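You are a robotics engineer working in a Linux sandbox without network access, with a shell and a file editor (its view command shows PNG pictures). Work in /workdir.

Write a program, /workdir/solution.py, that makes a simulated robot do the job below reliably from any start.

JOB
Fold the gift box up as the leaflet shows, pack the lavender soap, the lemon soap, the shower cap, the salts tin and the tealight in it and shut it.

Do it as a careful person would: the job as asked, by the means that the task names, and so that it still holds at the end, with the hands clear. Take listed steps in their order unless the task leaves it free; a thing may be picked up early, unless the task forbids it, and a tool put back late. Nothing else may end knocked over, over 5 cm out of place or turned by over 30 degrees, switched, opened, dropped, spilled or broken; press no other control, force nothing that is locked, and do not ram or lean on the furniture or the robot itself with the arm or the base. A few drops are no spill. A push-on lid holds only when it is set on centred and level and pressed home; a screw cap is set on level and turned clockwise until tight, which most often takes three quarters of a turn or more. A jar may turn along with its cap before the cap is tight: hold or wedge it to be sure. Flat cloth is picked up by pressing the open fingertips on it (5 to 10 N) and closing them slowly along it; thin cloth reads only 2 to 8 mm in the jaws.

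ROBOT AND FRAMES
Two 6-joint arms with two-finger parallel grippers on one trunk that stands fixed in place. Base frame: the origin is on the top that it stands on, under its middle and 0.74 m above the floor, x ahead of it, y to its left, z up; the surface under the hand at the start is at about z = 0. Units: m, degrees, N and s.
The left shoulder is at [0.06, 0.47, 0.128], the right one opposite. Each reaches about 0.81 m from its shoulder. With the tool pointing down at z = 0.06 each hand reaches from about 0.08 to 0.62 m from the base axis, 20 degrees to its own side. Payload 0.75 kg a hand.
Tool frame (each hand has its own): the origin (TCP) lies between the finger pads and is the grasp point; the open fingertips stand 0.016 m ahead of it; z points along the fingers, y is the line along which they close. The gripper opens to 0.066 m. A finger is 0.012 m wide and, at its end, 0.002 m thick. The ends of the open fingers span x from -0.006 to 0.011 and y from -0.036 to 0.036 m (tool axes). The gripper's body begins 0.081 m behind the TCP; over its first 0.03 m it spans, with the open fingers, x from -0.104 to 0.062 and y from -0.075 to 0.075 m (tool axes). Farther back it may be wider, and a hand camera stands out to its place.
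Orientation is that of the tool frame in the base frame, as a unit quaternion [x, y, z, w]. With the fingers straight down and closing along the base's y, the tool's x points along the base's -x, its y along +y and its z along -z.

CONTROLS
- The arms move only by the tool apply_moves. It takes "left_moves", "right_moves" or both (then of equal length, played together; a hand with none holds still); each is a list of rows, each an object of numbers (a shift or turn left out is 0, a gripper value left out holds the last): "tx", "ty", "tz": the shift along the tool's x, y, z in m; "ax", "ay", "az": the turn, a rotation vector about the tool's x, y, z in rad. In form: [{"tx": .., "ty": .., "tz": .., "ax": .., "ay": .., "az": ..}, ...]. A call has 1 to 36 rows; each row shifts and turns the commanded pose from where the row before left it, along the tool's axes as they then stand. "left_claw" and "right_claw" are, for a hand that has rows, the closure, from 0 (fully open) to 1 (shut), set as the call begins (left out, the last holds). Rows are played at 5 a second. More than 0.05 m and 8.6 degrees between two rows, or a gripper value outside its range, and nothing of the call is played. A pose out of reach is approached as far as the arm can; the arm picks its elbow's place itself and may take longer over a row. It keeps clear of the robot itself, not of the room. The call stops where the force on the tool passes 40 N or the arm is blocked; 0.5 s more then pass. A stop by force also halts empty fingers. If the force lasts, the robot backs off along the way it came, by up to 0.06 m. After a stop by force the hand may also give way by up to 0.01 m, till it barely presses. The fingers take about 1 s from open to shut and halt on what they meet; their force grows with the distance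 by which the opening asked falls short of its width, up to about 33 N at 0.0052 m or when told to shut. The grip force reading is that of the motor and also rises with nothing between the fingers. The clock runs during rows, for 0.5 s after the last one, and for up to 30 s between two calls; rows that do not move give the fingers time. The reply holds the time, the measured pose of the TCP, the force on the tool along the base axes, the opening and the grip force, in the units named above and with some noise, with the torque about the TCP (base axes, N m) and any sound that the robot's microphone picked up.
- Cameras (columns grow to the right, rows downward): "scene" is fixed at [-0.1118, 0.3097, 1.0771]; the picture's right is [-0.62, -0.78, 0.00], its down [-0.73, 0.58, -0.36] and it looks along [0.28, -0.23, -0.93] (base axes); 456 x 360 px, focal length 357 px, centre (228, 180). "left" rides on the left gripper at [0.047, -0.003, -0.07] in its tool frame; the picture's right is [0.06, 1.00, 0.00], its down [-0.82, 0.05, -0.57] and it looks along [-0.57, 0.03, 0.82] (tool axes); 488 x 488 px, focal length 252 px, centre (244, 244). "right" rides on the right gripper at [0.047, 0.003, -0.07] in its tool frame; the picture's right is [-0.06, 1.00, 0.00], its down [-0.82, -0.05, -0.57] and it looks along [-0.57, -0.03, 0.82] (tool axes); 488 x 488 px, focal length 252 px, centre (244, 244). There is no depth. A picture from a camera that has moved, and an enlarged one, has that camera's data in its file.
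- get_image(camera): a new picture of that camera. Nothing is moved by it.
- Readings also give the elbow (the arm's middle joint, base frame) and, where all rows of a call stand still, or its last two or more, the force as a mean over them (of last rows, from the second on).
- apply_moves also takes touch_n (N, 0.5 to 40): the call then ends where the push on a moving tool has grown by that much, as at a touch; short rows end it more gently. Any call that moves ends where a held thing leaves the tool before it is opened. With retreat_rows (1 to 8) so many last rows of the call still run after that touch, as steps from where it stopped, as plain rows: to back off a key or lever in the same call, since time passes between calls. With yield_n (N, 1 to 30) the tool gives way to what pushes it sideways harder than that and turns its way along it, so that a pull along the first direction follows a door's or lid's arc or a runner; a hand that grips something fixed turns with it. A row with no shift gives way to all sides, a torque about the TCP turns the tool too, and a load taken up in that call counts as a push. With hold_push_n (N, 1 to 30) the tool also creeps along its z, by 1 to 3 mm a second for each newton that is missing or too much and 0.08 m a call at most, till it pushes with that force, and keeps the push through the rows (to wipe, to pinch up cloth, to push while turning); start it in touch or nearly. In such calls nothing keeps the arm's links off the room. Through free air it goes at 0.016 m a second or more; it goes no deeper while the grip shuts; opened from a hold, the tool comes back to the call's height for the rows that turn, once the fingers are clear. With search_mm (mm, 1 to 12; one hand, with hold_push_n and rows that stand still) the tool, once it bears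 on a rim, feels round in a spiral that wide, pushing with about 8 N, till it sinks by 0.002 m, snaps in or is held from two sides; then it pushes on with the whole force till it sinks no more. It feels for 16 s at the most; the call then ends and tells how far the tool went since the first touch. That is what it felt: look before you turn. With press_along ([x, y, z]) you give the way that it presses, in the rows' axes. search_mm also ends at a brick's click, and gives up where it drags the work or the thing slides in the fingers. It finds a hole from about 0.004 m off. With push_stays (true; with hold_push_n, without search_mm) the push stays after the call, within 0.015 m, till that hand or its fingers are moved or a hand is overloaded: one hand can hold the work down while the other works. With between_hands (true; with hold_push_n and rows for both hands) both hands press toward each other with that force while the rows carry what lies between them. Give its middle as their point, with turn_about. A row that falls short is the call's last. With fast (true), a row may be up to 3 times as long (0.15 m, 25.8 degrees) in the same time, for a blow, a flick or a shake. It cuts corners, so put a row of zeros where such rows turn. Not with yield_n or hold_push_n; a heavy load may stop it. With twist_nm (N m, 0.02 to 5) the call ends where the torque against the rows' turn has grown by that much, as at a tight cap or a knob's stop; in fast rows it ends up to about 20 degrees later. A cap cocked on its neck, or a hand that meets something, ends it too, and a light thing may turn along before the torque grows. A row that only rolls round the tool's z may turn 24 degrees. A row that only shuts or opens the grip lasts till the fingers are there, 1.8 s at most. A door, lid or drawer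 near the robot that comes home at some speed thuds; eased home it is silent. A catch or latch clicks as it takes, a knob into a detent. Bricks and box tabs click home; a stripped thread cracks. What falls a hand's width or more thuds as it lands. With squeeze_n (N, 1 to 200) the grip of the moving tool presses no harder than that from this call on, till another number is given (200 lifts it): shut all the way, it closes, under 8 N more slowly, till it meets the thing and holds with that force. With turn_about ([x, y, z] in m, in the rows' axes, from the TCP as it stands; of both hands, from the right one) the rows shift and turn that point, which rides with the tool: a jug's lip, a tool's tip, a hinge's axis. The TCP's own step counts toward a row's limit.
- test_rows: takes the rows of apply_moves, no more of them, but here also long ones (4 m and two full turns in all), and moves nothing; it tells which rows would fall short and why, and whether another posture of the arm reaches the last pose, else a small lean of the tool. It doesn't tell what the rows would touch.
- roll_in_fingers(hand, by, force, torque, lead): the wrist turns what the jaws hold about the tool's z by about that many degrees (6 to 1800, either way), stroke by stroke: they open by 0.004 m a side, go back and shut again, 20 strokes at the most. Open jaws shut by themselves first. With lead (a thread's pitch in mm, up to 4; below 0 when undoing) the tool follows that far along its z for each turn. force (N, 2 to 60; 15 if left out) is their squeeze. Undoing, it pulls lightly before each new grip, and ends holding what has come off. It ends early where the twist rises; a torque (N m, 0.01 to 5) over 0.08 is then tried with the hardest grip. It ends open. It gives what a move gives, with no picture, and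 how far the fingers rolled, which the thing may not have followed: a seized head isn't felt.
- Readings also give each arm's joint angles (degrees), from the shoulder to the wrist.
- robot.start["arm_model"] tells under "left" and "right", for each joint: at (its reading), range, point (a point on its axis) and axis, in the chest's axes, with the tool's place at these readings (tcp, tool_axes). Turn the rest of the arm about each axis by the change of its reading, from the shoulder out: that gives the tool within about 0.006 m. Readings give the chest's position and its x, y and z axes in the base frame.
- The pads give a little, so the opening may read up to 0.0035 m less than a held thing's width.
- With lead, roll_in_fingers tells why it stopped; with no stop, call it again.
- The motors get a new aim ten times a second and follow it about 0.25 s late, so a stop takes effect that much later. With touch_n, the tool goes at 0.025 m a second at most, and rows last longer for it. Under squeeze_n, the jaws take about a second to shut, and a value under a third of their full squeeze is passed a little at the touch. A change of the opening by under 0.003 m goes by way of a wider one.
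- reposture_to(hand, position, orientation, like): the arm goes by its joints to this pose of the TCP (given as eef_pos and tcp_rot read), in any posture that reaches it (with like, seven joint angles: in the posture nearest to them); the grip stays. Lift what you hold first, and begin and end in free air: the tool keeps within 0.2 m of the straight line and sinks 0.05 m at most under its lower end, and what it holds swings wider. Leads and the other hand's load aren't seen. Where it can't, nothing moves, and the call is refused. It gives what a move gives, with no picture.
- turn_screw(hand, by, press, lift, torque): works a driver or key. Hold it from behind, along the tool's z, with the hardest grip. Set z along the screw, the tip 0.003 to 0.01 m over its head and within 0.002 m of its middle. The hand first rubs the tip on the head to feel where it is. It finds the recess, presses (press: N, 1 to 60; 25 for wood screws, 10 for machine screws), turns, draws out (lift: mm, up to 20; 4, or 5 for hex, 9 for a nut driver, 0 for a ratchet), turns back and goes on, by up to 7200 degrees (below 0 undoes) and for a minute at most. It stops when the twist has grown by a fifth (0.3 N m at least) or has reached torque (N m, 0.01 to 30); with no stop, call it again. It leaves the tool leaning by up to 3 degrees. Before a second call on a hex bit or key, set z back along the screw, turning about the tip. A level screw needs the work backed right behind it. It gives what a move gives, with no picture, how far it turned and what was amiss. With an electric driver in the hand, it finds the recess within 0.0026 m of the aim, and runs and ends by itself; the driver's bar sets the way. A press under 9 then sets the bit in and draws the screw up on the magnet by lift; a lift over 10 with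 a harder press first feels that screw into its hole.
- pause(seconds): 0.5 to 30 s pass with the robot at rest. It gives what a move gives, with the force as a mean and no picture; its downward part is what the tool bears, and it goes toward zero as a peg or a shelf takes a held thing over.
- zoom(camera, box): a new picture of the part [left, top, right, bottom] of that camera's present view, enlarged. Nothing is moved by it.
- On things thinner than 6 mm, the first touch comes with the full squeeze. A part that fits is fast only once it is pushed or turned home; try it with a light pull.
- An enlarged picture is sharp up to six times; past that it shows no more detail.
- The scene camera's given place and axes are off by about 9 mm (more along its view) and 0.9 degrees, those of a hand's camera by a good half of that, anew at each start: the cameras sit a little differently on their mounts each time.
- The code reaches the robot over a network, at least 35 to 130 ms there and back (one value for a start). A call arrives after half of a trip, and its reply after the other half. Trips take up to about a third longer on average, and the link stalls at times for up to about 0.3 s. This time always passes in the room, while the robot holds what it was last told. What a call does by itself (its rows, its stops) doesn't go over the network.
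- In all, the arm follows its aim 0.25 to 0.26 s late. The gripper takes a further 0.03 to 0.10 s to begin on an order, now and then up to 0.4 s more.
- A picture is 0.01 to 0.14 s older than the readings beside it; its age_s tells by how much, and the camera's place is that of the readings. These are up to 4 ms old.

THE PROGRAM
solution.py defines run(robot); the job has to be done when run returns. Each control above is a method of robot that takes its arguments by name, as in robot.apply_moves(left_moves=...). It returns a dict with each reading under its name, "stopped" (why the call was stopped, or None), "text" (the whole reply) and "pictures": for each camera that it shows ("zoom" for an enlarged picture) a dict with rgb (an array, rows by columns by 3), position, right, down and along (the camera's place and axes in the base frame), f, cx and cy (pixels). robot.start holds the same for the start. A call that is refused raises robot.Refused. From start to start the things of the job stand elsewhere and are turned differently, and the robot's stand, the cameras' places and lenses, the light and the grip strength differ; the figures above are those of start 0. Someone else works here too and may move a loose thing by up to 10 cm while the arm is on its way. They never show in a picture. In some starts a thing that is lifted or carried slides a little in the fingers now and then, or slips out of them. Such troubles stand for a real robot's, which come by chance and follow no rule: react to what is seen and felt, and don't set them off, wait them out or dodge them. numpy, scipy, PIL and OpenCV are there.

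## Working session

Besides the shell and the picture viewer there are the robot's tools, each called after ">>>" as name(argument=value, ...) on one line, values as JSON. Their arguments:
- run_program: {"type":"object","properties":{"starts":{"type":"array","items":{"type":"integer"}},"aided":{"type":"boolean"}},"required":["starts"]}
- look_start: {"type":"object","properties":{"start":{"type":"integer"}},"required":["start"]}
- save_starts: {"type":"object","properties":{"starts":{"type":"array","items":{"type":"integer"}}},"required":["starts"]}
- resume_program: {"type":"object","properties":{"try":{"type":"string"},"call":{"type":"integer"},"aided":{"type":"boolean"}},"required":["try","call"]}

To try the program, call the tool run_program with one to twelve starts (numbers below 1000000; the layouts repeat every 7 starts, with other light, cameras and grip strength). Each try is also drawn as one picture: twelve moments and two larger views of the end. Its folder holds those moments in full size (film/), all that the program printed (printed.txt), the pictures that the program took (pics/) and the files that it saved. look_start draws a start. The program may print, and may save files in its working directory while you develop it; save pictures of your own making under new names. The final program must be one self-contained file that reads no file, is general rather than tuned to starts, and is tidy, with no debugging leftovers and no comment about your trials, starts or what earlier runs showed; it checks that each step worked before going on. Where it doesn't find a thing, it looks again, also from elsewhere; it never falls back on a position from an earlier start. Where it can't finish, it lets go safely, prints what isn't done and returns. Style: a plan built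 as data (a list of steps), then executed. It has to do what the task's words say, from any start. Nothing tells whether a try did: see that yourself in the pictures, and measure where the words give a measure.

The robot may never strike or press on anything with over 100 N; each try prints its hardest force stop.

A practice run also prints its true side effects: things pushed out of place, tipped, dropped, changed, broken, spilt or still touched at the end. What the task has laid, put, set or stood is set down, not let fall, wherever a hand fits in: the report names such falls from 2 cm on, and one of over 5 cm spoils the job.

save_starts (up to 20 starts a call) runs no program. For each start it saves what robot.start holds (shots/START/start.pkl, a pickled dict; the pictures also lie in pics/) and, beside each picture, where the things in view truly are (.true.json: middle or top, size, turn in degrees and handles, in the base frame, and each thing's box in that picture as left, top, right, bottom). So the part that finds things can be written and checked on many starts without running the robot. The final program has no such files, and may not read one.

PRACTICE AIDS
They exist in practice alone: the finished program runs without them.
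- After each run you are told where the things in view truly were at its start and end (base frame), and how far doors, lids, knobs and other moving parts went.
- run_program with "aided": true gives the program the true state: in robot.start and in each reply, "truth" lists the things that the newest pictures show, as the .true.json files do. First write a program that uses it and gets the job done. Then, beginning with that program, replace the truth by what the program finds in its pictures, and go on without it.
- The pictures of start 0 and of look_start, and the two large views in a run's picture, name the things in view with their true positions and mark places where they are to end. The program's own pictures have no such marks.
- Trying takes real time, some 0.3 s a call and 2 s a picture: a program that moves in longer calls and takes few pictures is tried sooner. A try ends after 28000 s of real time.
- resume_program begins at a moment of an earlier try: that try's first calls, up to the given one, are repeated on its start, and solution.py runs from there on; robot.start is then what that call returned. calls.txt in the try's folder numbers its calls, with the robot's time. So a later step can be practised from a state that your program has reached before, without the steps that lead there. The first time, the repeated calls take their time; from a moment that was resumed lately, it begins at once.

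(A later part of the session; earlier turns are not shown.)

View /workdir/tmp/sc0.png

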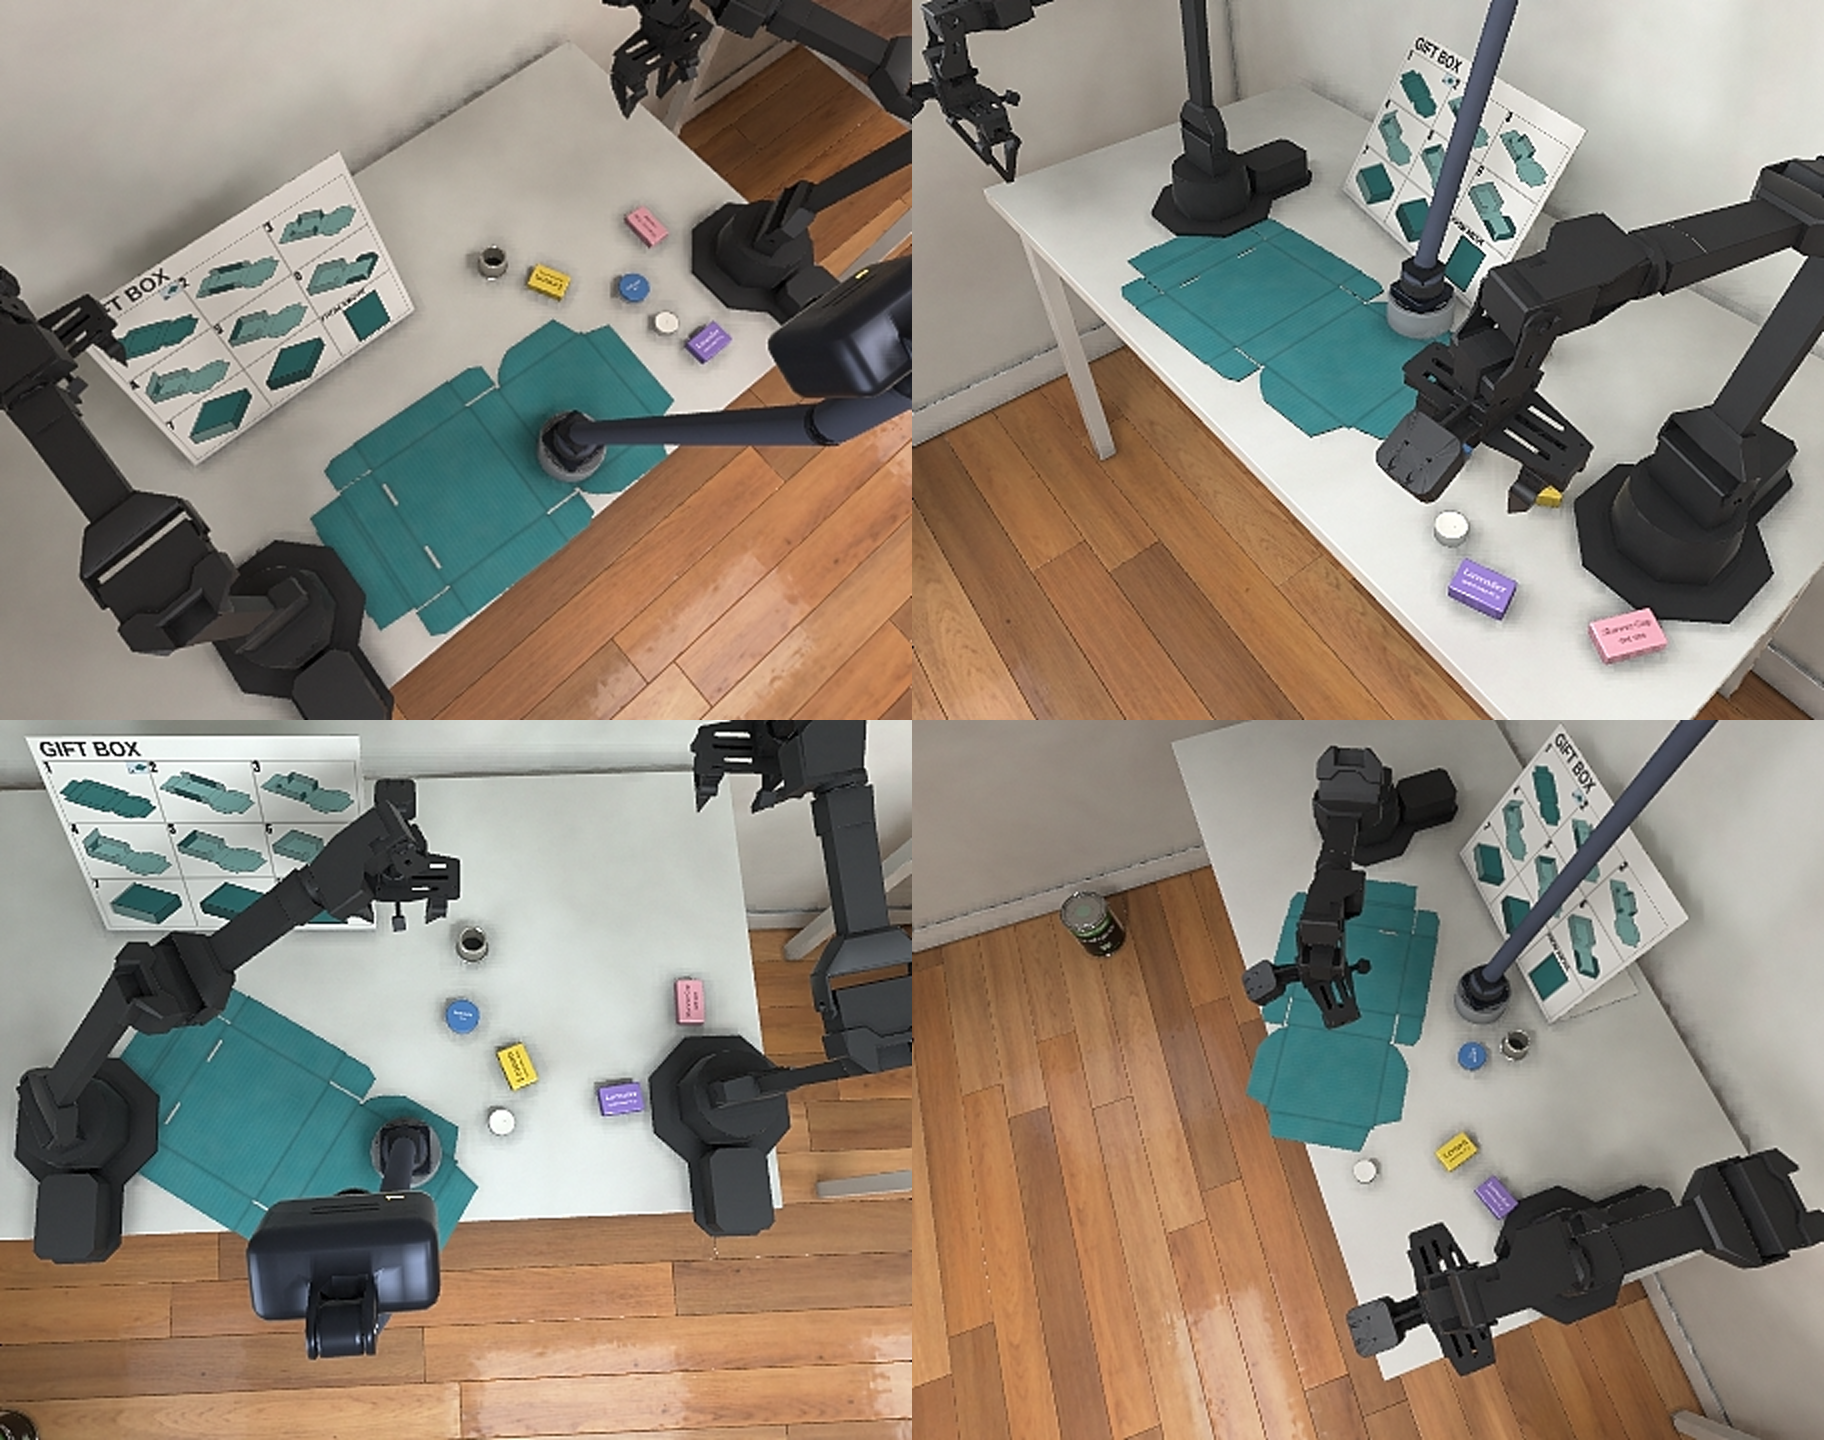

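View /workdir/tmp/sc4.png

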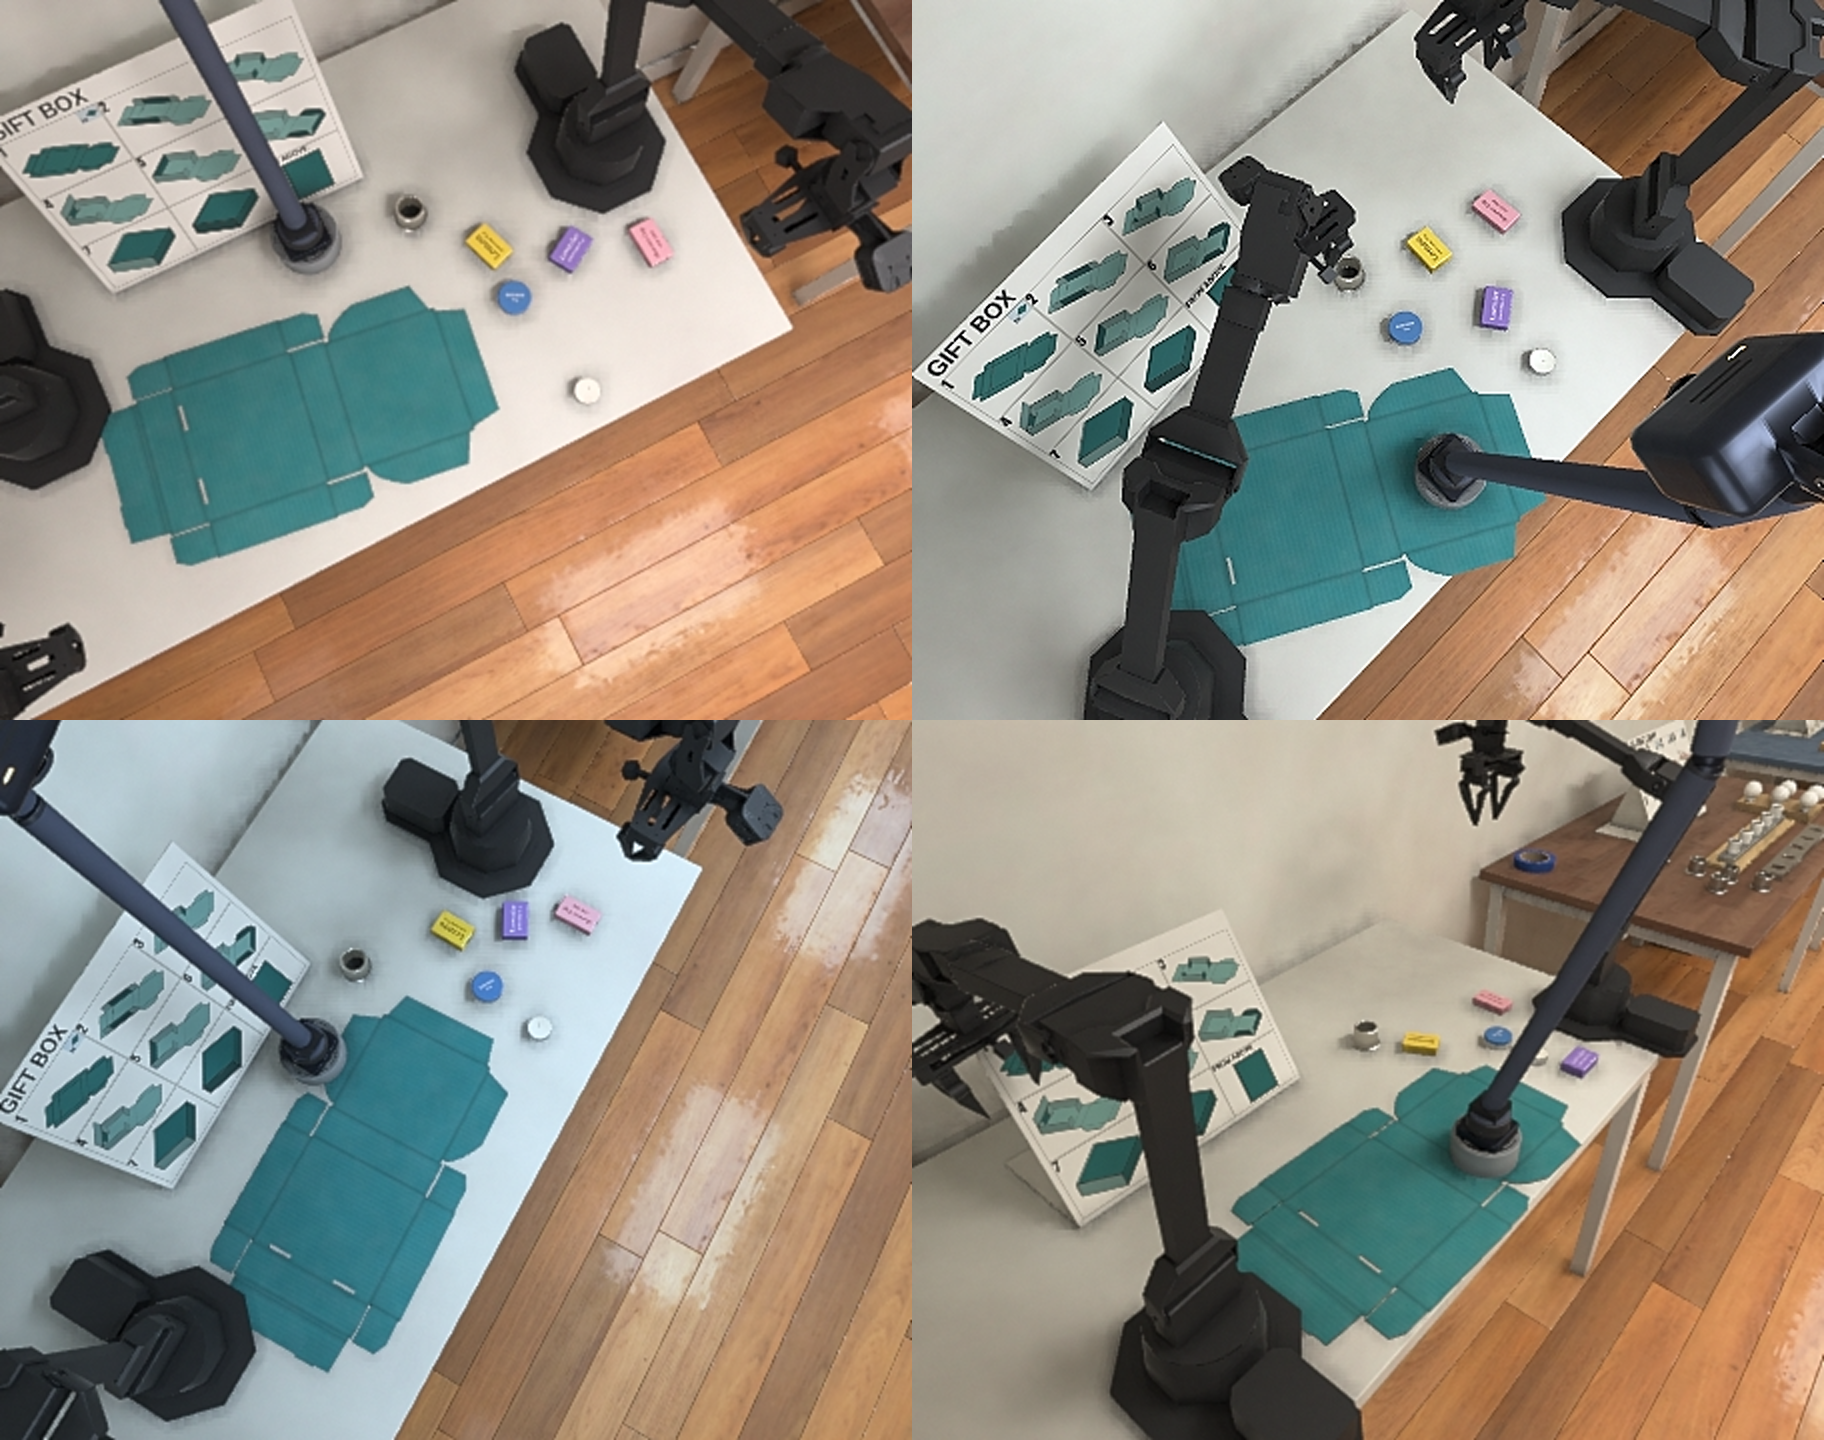

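```bash
cd /workdir && cat > solution.py <<'EOF'
import numpy as np
def run(robot):
    for box in ([30,75,130,175],[90,75,210,175],[60,130,160,235],[120,120,210,200],[145,160,345,320],[150,215,250,320],[230,150,340,260]):
        r=robot.zoom(camera="scene",box=box)
        p=r["pictures"]["zoom"]
        print(p["rgb"].shape,p["f"],p["cx"],p["cy"],r.get("t"))
    print(r["text"])
    print([k for k in r])
    print([m for m in dir(robot) if not m.startswith('_')])
    for t in r.get("truth",[]): print(t)
EOF
```

```text
(no output)
```

>>> run_program(starts=[0], aided=true)

```text
start 0: the program ran to its end; ended at 1 s after 7 calls; force stops 0; side effects: none; picture: runs/003_start0/film.png
truly, at the start (base frame, m): gift box middle [0.054, 0.174, 0.002], turned 177.0 degrees; lavender soap middle [-0.007, -0.293, 0.01], turned -89.0 degrees; gift box inside top [0.054, 0.172, 0.003], turned 177.0 degrees; lemon soap middle [0.235, -0.161, 0.01], turned 27.0 degrees; shower cap middle [0.214, -0.365, 0.009], turned -2.0 degrees; salts tin middle [0.139, -0.264, 0.01], turned -96.0 degrees; tealight middle [0.06, -0.262, 0.009], turned -76.0 degrees; leaflet middle [0.428, 0.255, 0.133], turned -89.0 degrees; socket cup middle [0.32, -0.11, 0.018], turned -98.0 degrees; gift box left front ear middle [0.187, 0.285, 0.002], turned to -0.0 degrees (shut 90.0, open 0.0); gift box left lid wing middle [0.161, -0.066, 0.002], turned to 0.0 degrees (shut 90.0, open 0.0); gift box lid flap middle [0.038, -0.166, 0.002], turned to 0.0 degrees (shut 90.0, open 0.0); gift box inner wall middle [0.062, 0.351, 0.002], turned to -0.0 degrees (shut 90.0, open 0.0); gift box wall top middle [0.061, 0.322, 0.002], turned to -0.0 degrees (shut 90.0,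 open 0.0)
truly, at the end (base frame, m): gift box middle [0.054, 0.174, 0.002], turned 177.0 degrees; lavender soap middle [-0.007, -0.293, 0.01], turned -89.0 degrees; gift box inside top [0.054, 0.172, 0.003], turned 177.0 degrees; lemon soap middle [0.235, -0.161, 0.01], turned 27.0 degrees; shower cap middle [0.214, -0.365, 0.009], turned -2.0 degrees; salts tin middle [0.139, -0.264, 0.01], turned -96.0 degrees; tealight middle [0.06, -0.262, 0.009], turned -76.0 degrees; leaflet middle [0.428, 0.255, 0.133], turned -89.0 degrees; socket cup middle [0.32, -0.11, 0.018], turned -98.0 degrees; gift box left front ear middle [0.187, 0.285, 0.002], turned to -0.0 degrees (shut 90.0, open 0.0); gift box left lid wing middle [0.161, -0.066, 0.002], turned to 0.0 degrees (shut 90.0, open 0.0); gift box lid flap middle [0.038, -0.166, 0.002], turned to 0.0 degrees (shut 90.0, open 0.0); gift box inner wall middle [0.062, 0.351, 0.002], turned to -0.0 degrees (shut 90.0, open 0.0); gift box wall top middle [0.061, 0.322, 0.002], turned to -0.0 degrees (shut 90.0, open 0.0)
truly, parts that move: gift box left front ear turns from 90 (shut) to 0 (open) degrees: -0 at the start, -0 to -0 on the way, -0 at the end; gift box left lid wing turns from 90 (shut) to 0 (open) degrees: 0 at the start, 0 to 0 on the way, 0 at the end; gift box lid flap turns from 90 (shut) to 0 (open) degrees: 0 at the start, 0 to 0 on the way, 0 at the end; gift box inner wall turns from 90 (shut) to 0 (open) degrees: -0 at the start, -0 to -0 on the way, -0 at the end; gift box wall top turns from 90 (shut) to 0 (open) degrees: -0 at the start, -0 to -0 on the way, -0 at the end
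.8 45.0 None
(360, 456, 3) 1223.1 324.0 -120.0 None
(360, 456, 3) 1167.5 41.5 98.2 None
3.27 times; it has an f, cx and cy of its own
['stopped', 'text', '3.27 times; it has an f, cx and cy of its own', 'truth', 'pictures']
['Refused', 'start']
{'name': 'gift box', 'centre': [0.054, 0.174, 0.002], 'size': [0.203, 0.183, 0.003], 'yaw': 177.0, 'tilt': 0, 'foot_top_z': [0.0, 0.003]}
{'name': 'lavender soap', 'centre': [-0.007, -0.293, 0.01], 'size': [0.062, 0.042, 0.02], 'yaw': -89.0, 'tilt': 0, 'foot_top_z': [0.0, 0.02]}
{'name': 'gift box inside', 'top': [0.054, 0.172, 0.003], 'size': [0.176, 0.146], 'yaw': 177.0}
{'name': 'lemon soap', 'centre': [0.235, -0.161, 0.01], 'size': [0.062, 0.042, 0.02], 'yaw': 27.0, 'tilt': 0, 'foot_top_z': [0.0, 0.02]}
{'name': 'shower cap', 'centre': [0.214, -0.365, 0.009], 'size': [0.068, 0.04, 0.018], 'yaw': -2.0, 'tilt': 0, 'foot_top_z': [0.0, 0.018]}
{'name': 'salts tin', 'centre': [0.139, -0.264, 0.01], 'size': [0.05, 0.05, 0.02], 'yaw': -96.0, 'tilt': 0, 'foot_top_z': [0.0, 0.02]}
{'name': 'tealight', 'centre': [0.06, -0.262, 0.009], 'size': [0.038, 0.038, 0.018], 'yaw': -76.0, 'tilt': 0, 'foot_top_z': [0.0, 0.018]}
{'name': 'leaflet', 'centre': [0.428, 0.255, 0.133], 'size': [0.42, 0.193, 0.265], 'yaw': -89.0, 'tilt': 0, 'foot_top_z': [0.0, 0.265]}
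{'name': 'socket cup', 'centre': [0.32, -0.11, 0.018], 'size': [0.052, 0.052, 0.036], 'yaw': -98.0, 'tilt': 0, 'foot_top_z': [0.0, 0.036]}
{'name': 'gift box left front ear', 'centre': [0.187, 0.285, 0.002], 'handles': [[0.178, 0.308, 0.002]], 'moves': 'turns', 'axis': [1.0, -0.05, 0.0], 'pivot': [0.186, 0.256, 0.002], 'now': -0.0, 'shut_open': [90.0, 0.0]}
{'name': 'gift box left lid wing', 'centre': [0.161, -0.066, 0.002], 'handles': [[0.176, -0.079, 0.002]], 'moves': 'turns', 'axis': [-0.05, -1.0, 0.0], 'pivot': [0.14, -0.062, 0.002], 'now': 0.0, 'shut_open': [90.0, 0.0]}
{'name': 'gift box lid flap', 'centre': [0.038, -0.166, 0.002], 'handles': [[0.037, -0.181, 0.002]], 'moves': 'turns', 'axis': [-1.0, 0.05, 0.0], 'pivot': [0.039, -0.144, 0.002], 'now': 0.0, 'shut_open': [90.0, 0.0]}
{'name': 'gift box inner wall', 'centre': [0.062, 0.351, 0.002], 'handles': [[0.063, 0.369, 0.002]], 'moves': 'turns', 'axis': [1.0, -0.05, 0.0], 'pivot': [0.061, 0.325, 0.002], 'now': -0.0, 'shut_open': [90.0, 0.0]}
{'name': 'gift box wall top', 'centre': [0.061, 0.322, 0.002], 'moves': 'turns', 'axis': [1.0, -0.05, 0.0], 'pivot': [0.06, 0.318, 0.002], 'now': -0.0, 'shut_open': [90.0, 0.0]}
```

```bash
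cd /workdir && ls -R runs/003_start0 | head -50; cat runs/003_start0/calls.txt; python3 -c "
import cv2,glob,numpy as np
fs=sorted(glob.glob('runs/003_start0/pics/*zoom*.png'))
ims=[cv2.imread(f) for f in fs]
print([i.shape for i in ims])
def pad(i):
    o=np.zeros((456,456,3),np.uint8); o[:i.shape[0],:i.shape[1]]=i[:456,:456]; return cv2.resize(o,None,fx=1.7,fy=1.7,interpolation=cv2.INTER_CUBIC)[:640]
m=np.vstack([np.hstack([pad(ims[0]),pad(ims[1])]),np.hstack([pad(ims[2]),pad(ims[3])])])
cv2.imwrite('tmp/a.png',m)
m=np.hstack([pad(ims[5]),pad(ims[6])])
cv2.imwrite('tmp/b.png',m)
"
```

```text
runs/003_start0:
calls.txt
film
film.png
pics
printed.txt
solution.py

runs/003_start0/film:
00_0s.png
01_0s.png
02_0s.png
03_0s.png
04_0s.png
05_0s.png
06_1s.png
07_1s.png
08_1s.png
09_1s.png
10_1s.png
11_1s.png

runs/003_start0/pics:
000_left.json
000_left.png
000_right.json
000_right.png
000_scene.json
000_scene.png
001_zoom.json
001_zoom.png
002_zoom.json
002_zoom.png
003_zoom.json
003_zoom.png
004_zoom.json
004_zoom.png
005_zoom.json
005_zoom.png
006_zoom.json
006_zoom.png
007_zoom.json
007_zoom.png
1 0.1 s zoom
2 0.2 s zoom
3 0.3 s zoom
4 0.5 s zoom
5 0.6 s zoom
6 0.7 s zoom
7 0.8 s zoom
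[(360, 456, 3), (360, 456, 3), (360, 456, 3), (360, 456, 3), (360, 456, 3), (360, 456, 3), (360, 456, 3)]
```

View /workdir/tmp/a.png

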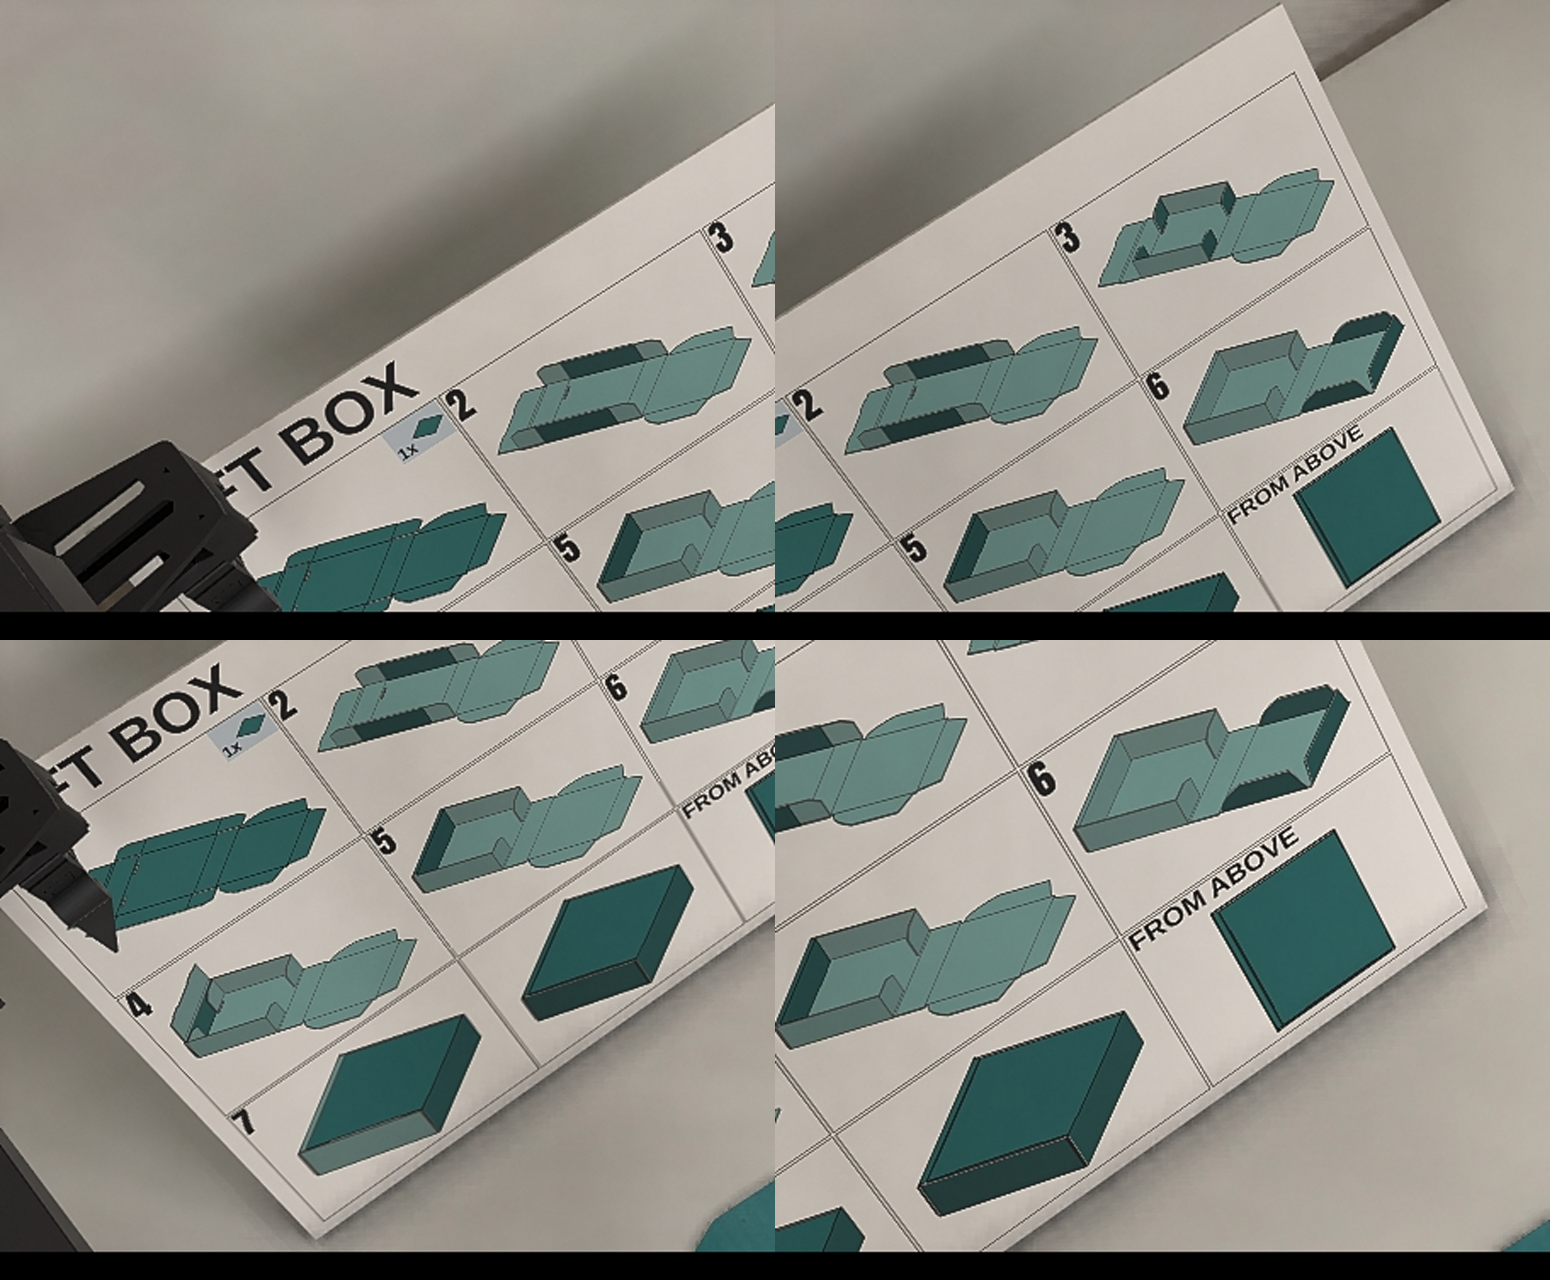

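View /workdir/tmp/b.png

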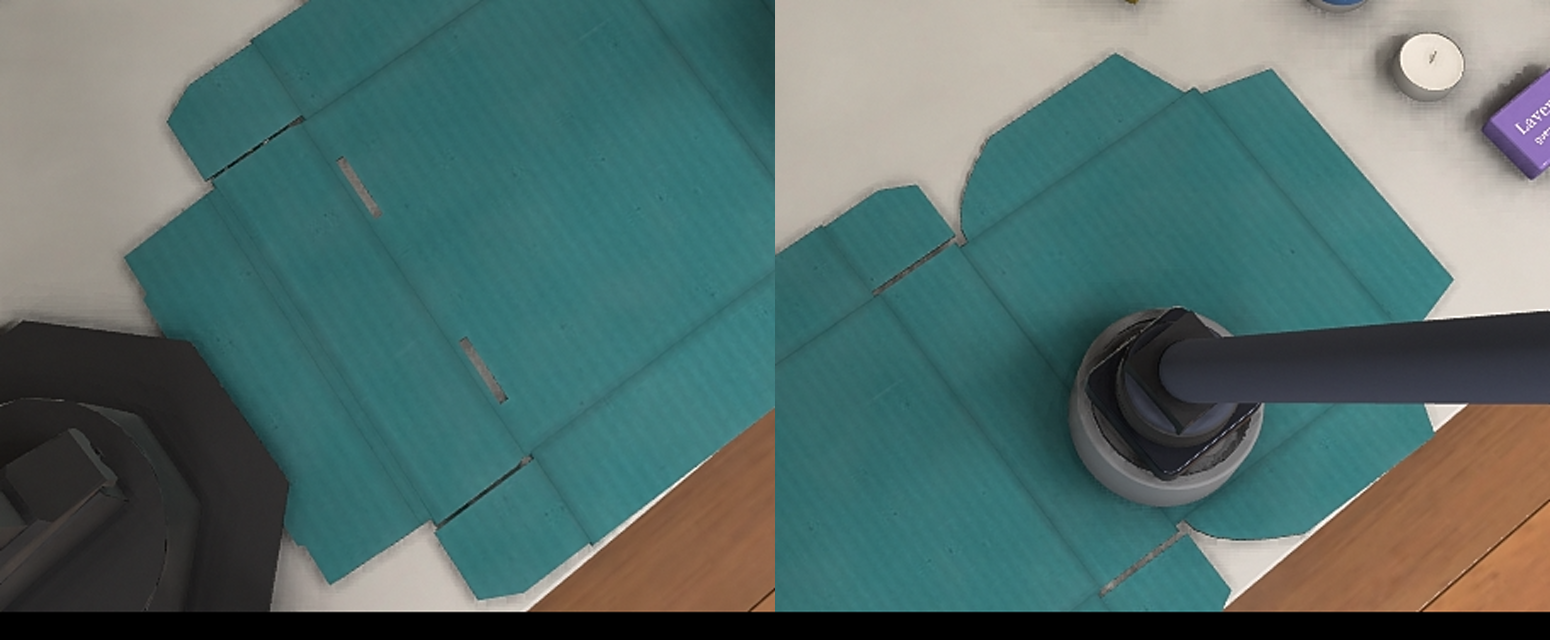

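```bash
cd /workdir
cat > lib0.py <<'EOF'
import numpy as np, pickle, time
from scipy.spatial.transform import Rotation as Rot
np.set_printoptions(precision=4,suppress=True,linewidth=160)
DOWN=np.diag([-1.,1,-1])
def rz(a): return Rot.from_euler('z',a,degrees=True).as_matrix()
def rx(a): return Rot.from_euler('x',a,degrees=True).as_matrix()
def ry(a): return Rot.from_euler('y',a,degrees=True).as_matrix()
def rows_between(p0,R0,p1,R1,n=None,step=0.04,ang=7.5):
    rv=Rot.from_matrix(R0.T@R1).as_rotvec()
    if n is None: n=max(1,int(np.ceil(max(np.linalg.norm(p1-p0)/step,np.degrees(np.linalg.norm(rv))/ang))))
    out=[];R=R0
    for i in range(n):
        d=R.T@(p1-p0)/n
        out.append(dict(tx=d[0],ty=d[1],tz=d[2],ax=rv[0]/n,ay=rv[1]/n,az=rv[2]/n))
        out[-1]={k:float(v) for k,v in out[-1].items()}
        R=R@Rot.from_rotvec(rv/n).as_matrix()
    return out
def pose(r,h): return np.array(r[h+'_eef_pos']),Rot.from_quat(r[h+'_tcp_rot']).as_matrix()
EOF
cat lib0.py > solution.py; cat >> solution.py <<'EOF'
def run(robot):
    r=robot.start
    log=[]
    for box in ([40,130,160,225],[60,200,180,295],[140,130,260,225],[140,175,260,270]):
        z=robot.zoom(camera="scene",box=box); log.append(z)
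    h='right'
    p,R=pose(r,h)
    def show(r,pc,Rc):
        p,R=pose(r,h)
        print('t',r['t'],'err',(p-pc)*1000,np.degrees(Rot.from_matrix(R@Rc.T).as_rotvec()),r[h+'_force'],r['stopped'],list(r['pictures']))
    tg=[([0.25,-0.25,0.2],DOWN),None,None,None,([0.25,-0.25,0.1],DOWN),None,([0.25,-0.25,0.2],DOWN),None,([0.2,0.0,0.2],DOWN),None,([0.25,-0.25,0.2],DOWN),None]
    for t in tg:
        t0=time.time()
        if t is None: rows=[{}]*2; p1,R1=p,R
        else:
            p1,R1=np.array(t[0]),t[1]
            rows=rows_between(p,R,p1,R1)
        r=robot.apply_moves(right_moves=rows)
        p,R=p1,R1
        show(r,p,R); print('  real',time.time()-t0)
        log.append(r)
    print(r['text'])
    t0=time.time()
    r=robot.get_image(camera='right'); print(r['text'],time.time()-t0)
    print([t['name'] for t in r['truth']])
    print(robot.test_rows(right_moves=[dict(ty=0.3),dict(ty=0.3),dict(tz=0.3)])['text'])
    pickle.dump(log,open('log.pkl','wb'))
EOF
```

```text
(no output)
```

>>> run_program(starts=[4], aided=true)

```text
start 4: the program ran to its end; ended at 17 s after 18 calls; force stops 0; side effects: none; picture: runs/004_start4/film.png
truly, at the start (base frame, m): gift box middle [0.229, -0.203, 0.002], turned -8.0 degrees; lavender soap middle [0.191, 0.353, 0.01], turned 120.0 degrees; gift box inside top [0.229, -0.201, 0.003], turned -8.0 degrees; lemon soap middle [0.132, 0.243, 0.01], turned -162.0 degrees; shower cap middle [0.236, 0.468, 0.009], turned -178.0 degrees; salts tin middle [0.221, 0.24, 0.01], turned 62.0 degrees; tealight middle [0.394, 0.271, 0.009], turned 116.0 degrees; gift box right front ear middle [0.339, -0.337, 0.002], turned to -0.0 degrees (shut 90.0, open 0.0); gift box inner wall middle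 [0.204, -0.379, 0.002], turned to -0.0 degrees (shut 90.0, open 0.0); gift box wall top middle [0.208, -0.35, 0.002], turned to -0.0 degrees (shut 90.0, open 0.0); gift box front wall middle [0.212, -0.32, 0.002], turned to -0.0 degrees (shut 90.0, open 0.0); gift box right side middle [0.355, -0.221, 0.002], turned to 0.0 degrees (shut 90.0, open 0.0); gift box left front ear middle [0.085, -0.301, 0.002], turned to -0.0 degrees (shut 90.0, open 0.0); gift box right back ear middle [0.372, -0.105, 0.002], turned to 0.0 degrees (shut 90.0, open 0.0)
truly, at the end (base frame, m): gift box middle [0.229, -0.203, 0.002], turned -8.0 degrees; lavender soap middle [0.191, 0.353, 0.01], turned 120.0 degrees; gift box inside top [0.229, -0.201, 0.003], turned -8.0 degrees; lemon soap middle [0.132, 0.243, 0.01], turned -162.0 degrees; shower cap middle [0.236, 0.468, 0.009], turned -178.0 degrees; salts tin middle [0.221, 0.24, 0.01], turned 62.0 degrees; tealight middle [0.394, 0.271, 0.009], turned 116.0 degrees; gift box front wall middle [0.212, -0.32, 0.002], turned to -0.0 degrees (shut 90.0, open 0.0); gift box right side middle [0.355, -0.221, 0.002], turned to 0.0 degrees (shut 90.0, open 0.0); gift box wall top middle [0.208, -0.35, 0.002], turned to -0.0 degrees (shut 90.0, open 0.0); gift box right front ear middle [0.339, -0.337, 0.002], turned to -0.0 degrees (shut 90.0, open 0.0); gift box inner wall middle [0.204, -0.379, 0.002], turned to -0.0 degrees (shut 90.0, open 0.0); gift box left side middle [0.102, -0.185, 0.002], turned to 0.0 degrees (shut 90.0, open 0.0); gift box back wall middle [0.245, -0.086, 0.002], turned to -0.0 degrees (shut 90.0, open 0.0); gift box left front ear middle [0.085, -0.301, 0.002], turned to -0.0 degrees (shut 90.0, open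 0.0); gift box right back ear middle [0.372, -0.105, 0.002], turned to 0.0 degrees (shut 90.0, open 0.0)
truly, parts that move: gift box right front ear turns from 90 (shut) to 0 (open) degrees: -0 at the start, -0 to -0 on the way, -0 at the end; gift box inner wall turns from 90 (shut) to 0 (open) degrees: -0 at the start, -0 to -0 on the way, -0 at the end; gift box wall top turns from 90 (shut) to 0 (open) degrees: -0 at the start, -0 to -0 on the way, -0 at the end; gift box front wall turns from 90 (shut) to 0 (open) degrees: -0 at the start, -0 to -0 on the way, -0 at the end; gift box right side turns from 90 (shut) to 0 (open) degrees: 0 at the start, 0 to 0 on the way, 0 at the end; gift box left front ear turns from 90 (shut) to 0 (open) degrees: -0 at the start, -0 to -0 on the way, -0 at the end; gift box right back ear turns from 90 (shut) to 0 (open) degrees: 0 at the start, 0 to 0 on the way, 0 at the end; gift box left side turns from 90 (shut) to 0 (open) degrees: 0 at the start, 0 to 0 on the way, 0 at the end
7 err [-0.9 -3.5  0.6] [-0.8021  0.      0.    ] [-2.1, -2.3, -1.2] None []
  real 0.6991190910339355
t 4.8 err [-0.7 -3.3  0.8] [-0.8021 -0.1146  0.    ] [-1.3, -2.8, -1.8] None []
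  real 0.6944372653961182
t 5.8 err [-0.5 -3.1  1. ] [-0.8021 -0.1146  0.    ] [-2.2, -2.5, -1.2] None []
  real 0.6957573890686035
t 7.0 err [2.3 0.1 6.8] [-0.2292 -0.573   0.1146] [0.7, 0.1, 1.7] None []
  real 1.5526440143585205
t 8.0 err [ 2.4 -0.1  5.3] [-0.2292 -0.573   0.1146] [-0.9, 0.7, 3.0] None []
  real 0.8844659328460693
t 9.2 err [  0.5  -0.9 -11. ] [-1.7187  0.6875 -0.1146] [0.8, -0.3, -3.1] None []
  real 0.910438060760498
t 10.2 err [ 0.6 -0.7 -9.3] [-1.7187  0.6875 -0.1146] [0.9, 1.3, -2.3] None []
  real 0.6849720478057861
t 12.2 err [-0.6 -1.9 -2.4] [-0.9167 -0.4584  0.    ] [-0.9, -6.2, -2.4] None []
  real 1.2961375713348389
t 13.3 err [-0.4 -0.9 -1.7] [-0.8021 -0.5729  0.    ] [-1.7, -7.0, -2.8] None []
  real 1.4500670433044434
t 15.4 err [ 0.9  2.7 -3.6] [-1.375   0.1146  0.    ] [2.2, 3.6, 2.0] None []
  real 2.1672213077545166
t 16.4 err [ 1.3  1.2 -3.2] [-1.375   0.1146 -0.1146] [2.6, 3.2, 2.0] None []
  real 1.0813217163085938
t: 16.4
left_eef_pos: [0.3427, 0.4804, 0.3257]
left_tcp_rot: [-0.001, 1.0, 0.003, -0.004]
left_force: [-0.5, -0.4, -0.8]
left_mean force: [-0.46, -0.1, -0.21]
left_ft_torque: [0.06, -0.03, -0.04]
left_grip_width: 0.066
left_gripper_force: 0.1
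left_joint angles: [-1.9, -11.4, 0.0, 83.6, -0.3, 108.3, -1.9]
left_elbow: [0.0583, 0.465, 0.4343]
right_eef_pos: [0.2513, -0.2488, 0.1968]
right_tcp_rot: [0.001, 1.0, -0.012, -0.001]
right_force: [2.6, 3.2, 2.0]
right_mean force: [2.35, 3.37, 1.53]
right_ft_torque: [-0.09, 0.03, 0.01]
right_grip_width: 0.066
right_gripper_force: 0.0
right_joint angles: [49.6, -11.5, 0.0, 108.7, -0.7, 83.9, 49.7]
right_elbow: [0.0582, -0.4692, 0.4333]
right joints allow a turn about the tool's z of: [120.0, -220.0]
chest position: [0.0002, -0.0, 0.1279]
chest axes: [[1.0, 0.0, 0.0], [0.0, 1.0, 0.0], [0.0, 0.0, 1.0]]
taken 1.1601009368896484
['gift box', 'lavender soap', 'gift box inside', 'lemon soap', 'shower cap', 'salts tin', 'tealight', 'gift box front wall', 'gift box right side', 'gift box wall top', 'gift box right front ear', 'gift box inner wall', 'gift box left side', 'gift box back wall', 'gift box left front ear', 'gift box right back ear']
right hand would fall short: row 1, 2, 3 (row 1: the arm is stretched; short by 0.011 m and 0.0 degrees; no clear posture reaches the last pose from here)
```

```bash
cd /workdir && ls runs/004_start4; head -5 runs/004_start4/printed.txt; cat > tmp/rect.py <<'EOF'
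import pickle,numpy as np,cv2
from scipy.spatial.transform import Rotation as Rot
log=pickle.load(open('runs/004_start4/log.pkl','rb'))
c=np.array([0.229,-0.203,0]);a=np.radians(-8)
R=Rot.from_euler('z',a).as_matrix()
s=0.0004
ys=np.arange(-0.25,0.40,s); xs=np.arange(-0.19,0.19,s)
Y,X=np.meshgrid(ys,xs)
P=np.stack([X,Y,np.full_like(X,0.003)],-1)@R.T+c
out=np.zeros(X.shape+(3,),np.uint8)
for z in log[:4]:
    p=z['pictures']['zoom']
    d=P-p['position']
    w=d@p['along'];u=d@p['right']/w*p['f']+p['cx']-.5;v=d@p['down']/w*p['f']+p['cy']-.5
    im=cv2.remap(p['rgb'],u.astype('f4'),v.astype('f4'),cv2.INTER_CUBIC)
    m=(u>1)&(u<454)&(v>1)&(v<358)
    out[m]=im[m]
cv2.imwrite('tmp/a.png',out[:,:,::-1])
EOF
python3 tmp/rect.py
```

```text
calls.txt
film
film.png
log.pkl
pics
printed.txt
solution.py
t 2.7 err [-0.4 -4.8  0.6] [-0.8021  0.     -0.2292] [-1.7, -2.5, -1.3] None []
  real 1.4651975631713867
t 3.7 err [-0.9 -3.5  0.6] [-0.8021  0.      0.    ] [-2.1, -2.3, -1.2] None []
  real 0.6991190910339355
t 4.8 err [-0.7 -3.3  0.8] [-0.8021 -0.1146  0.    ] [-1.3, -2.8, -1.8] None []
```

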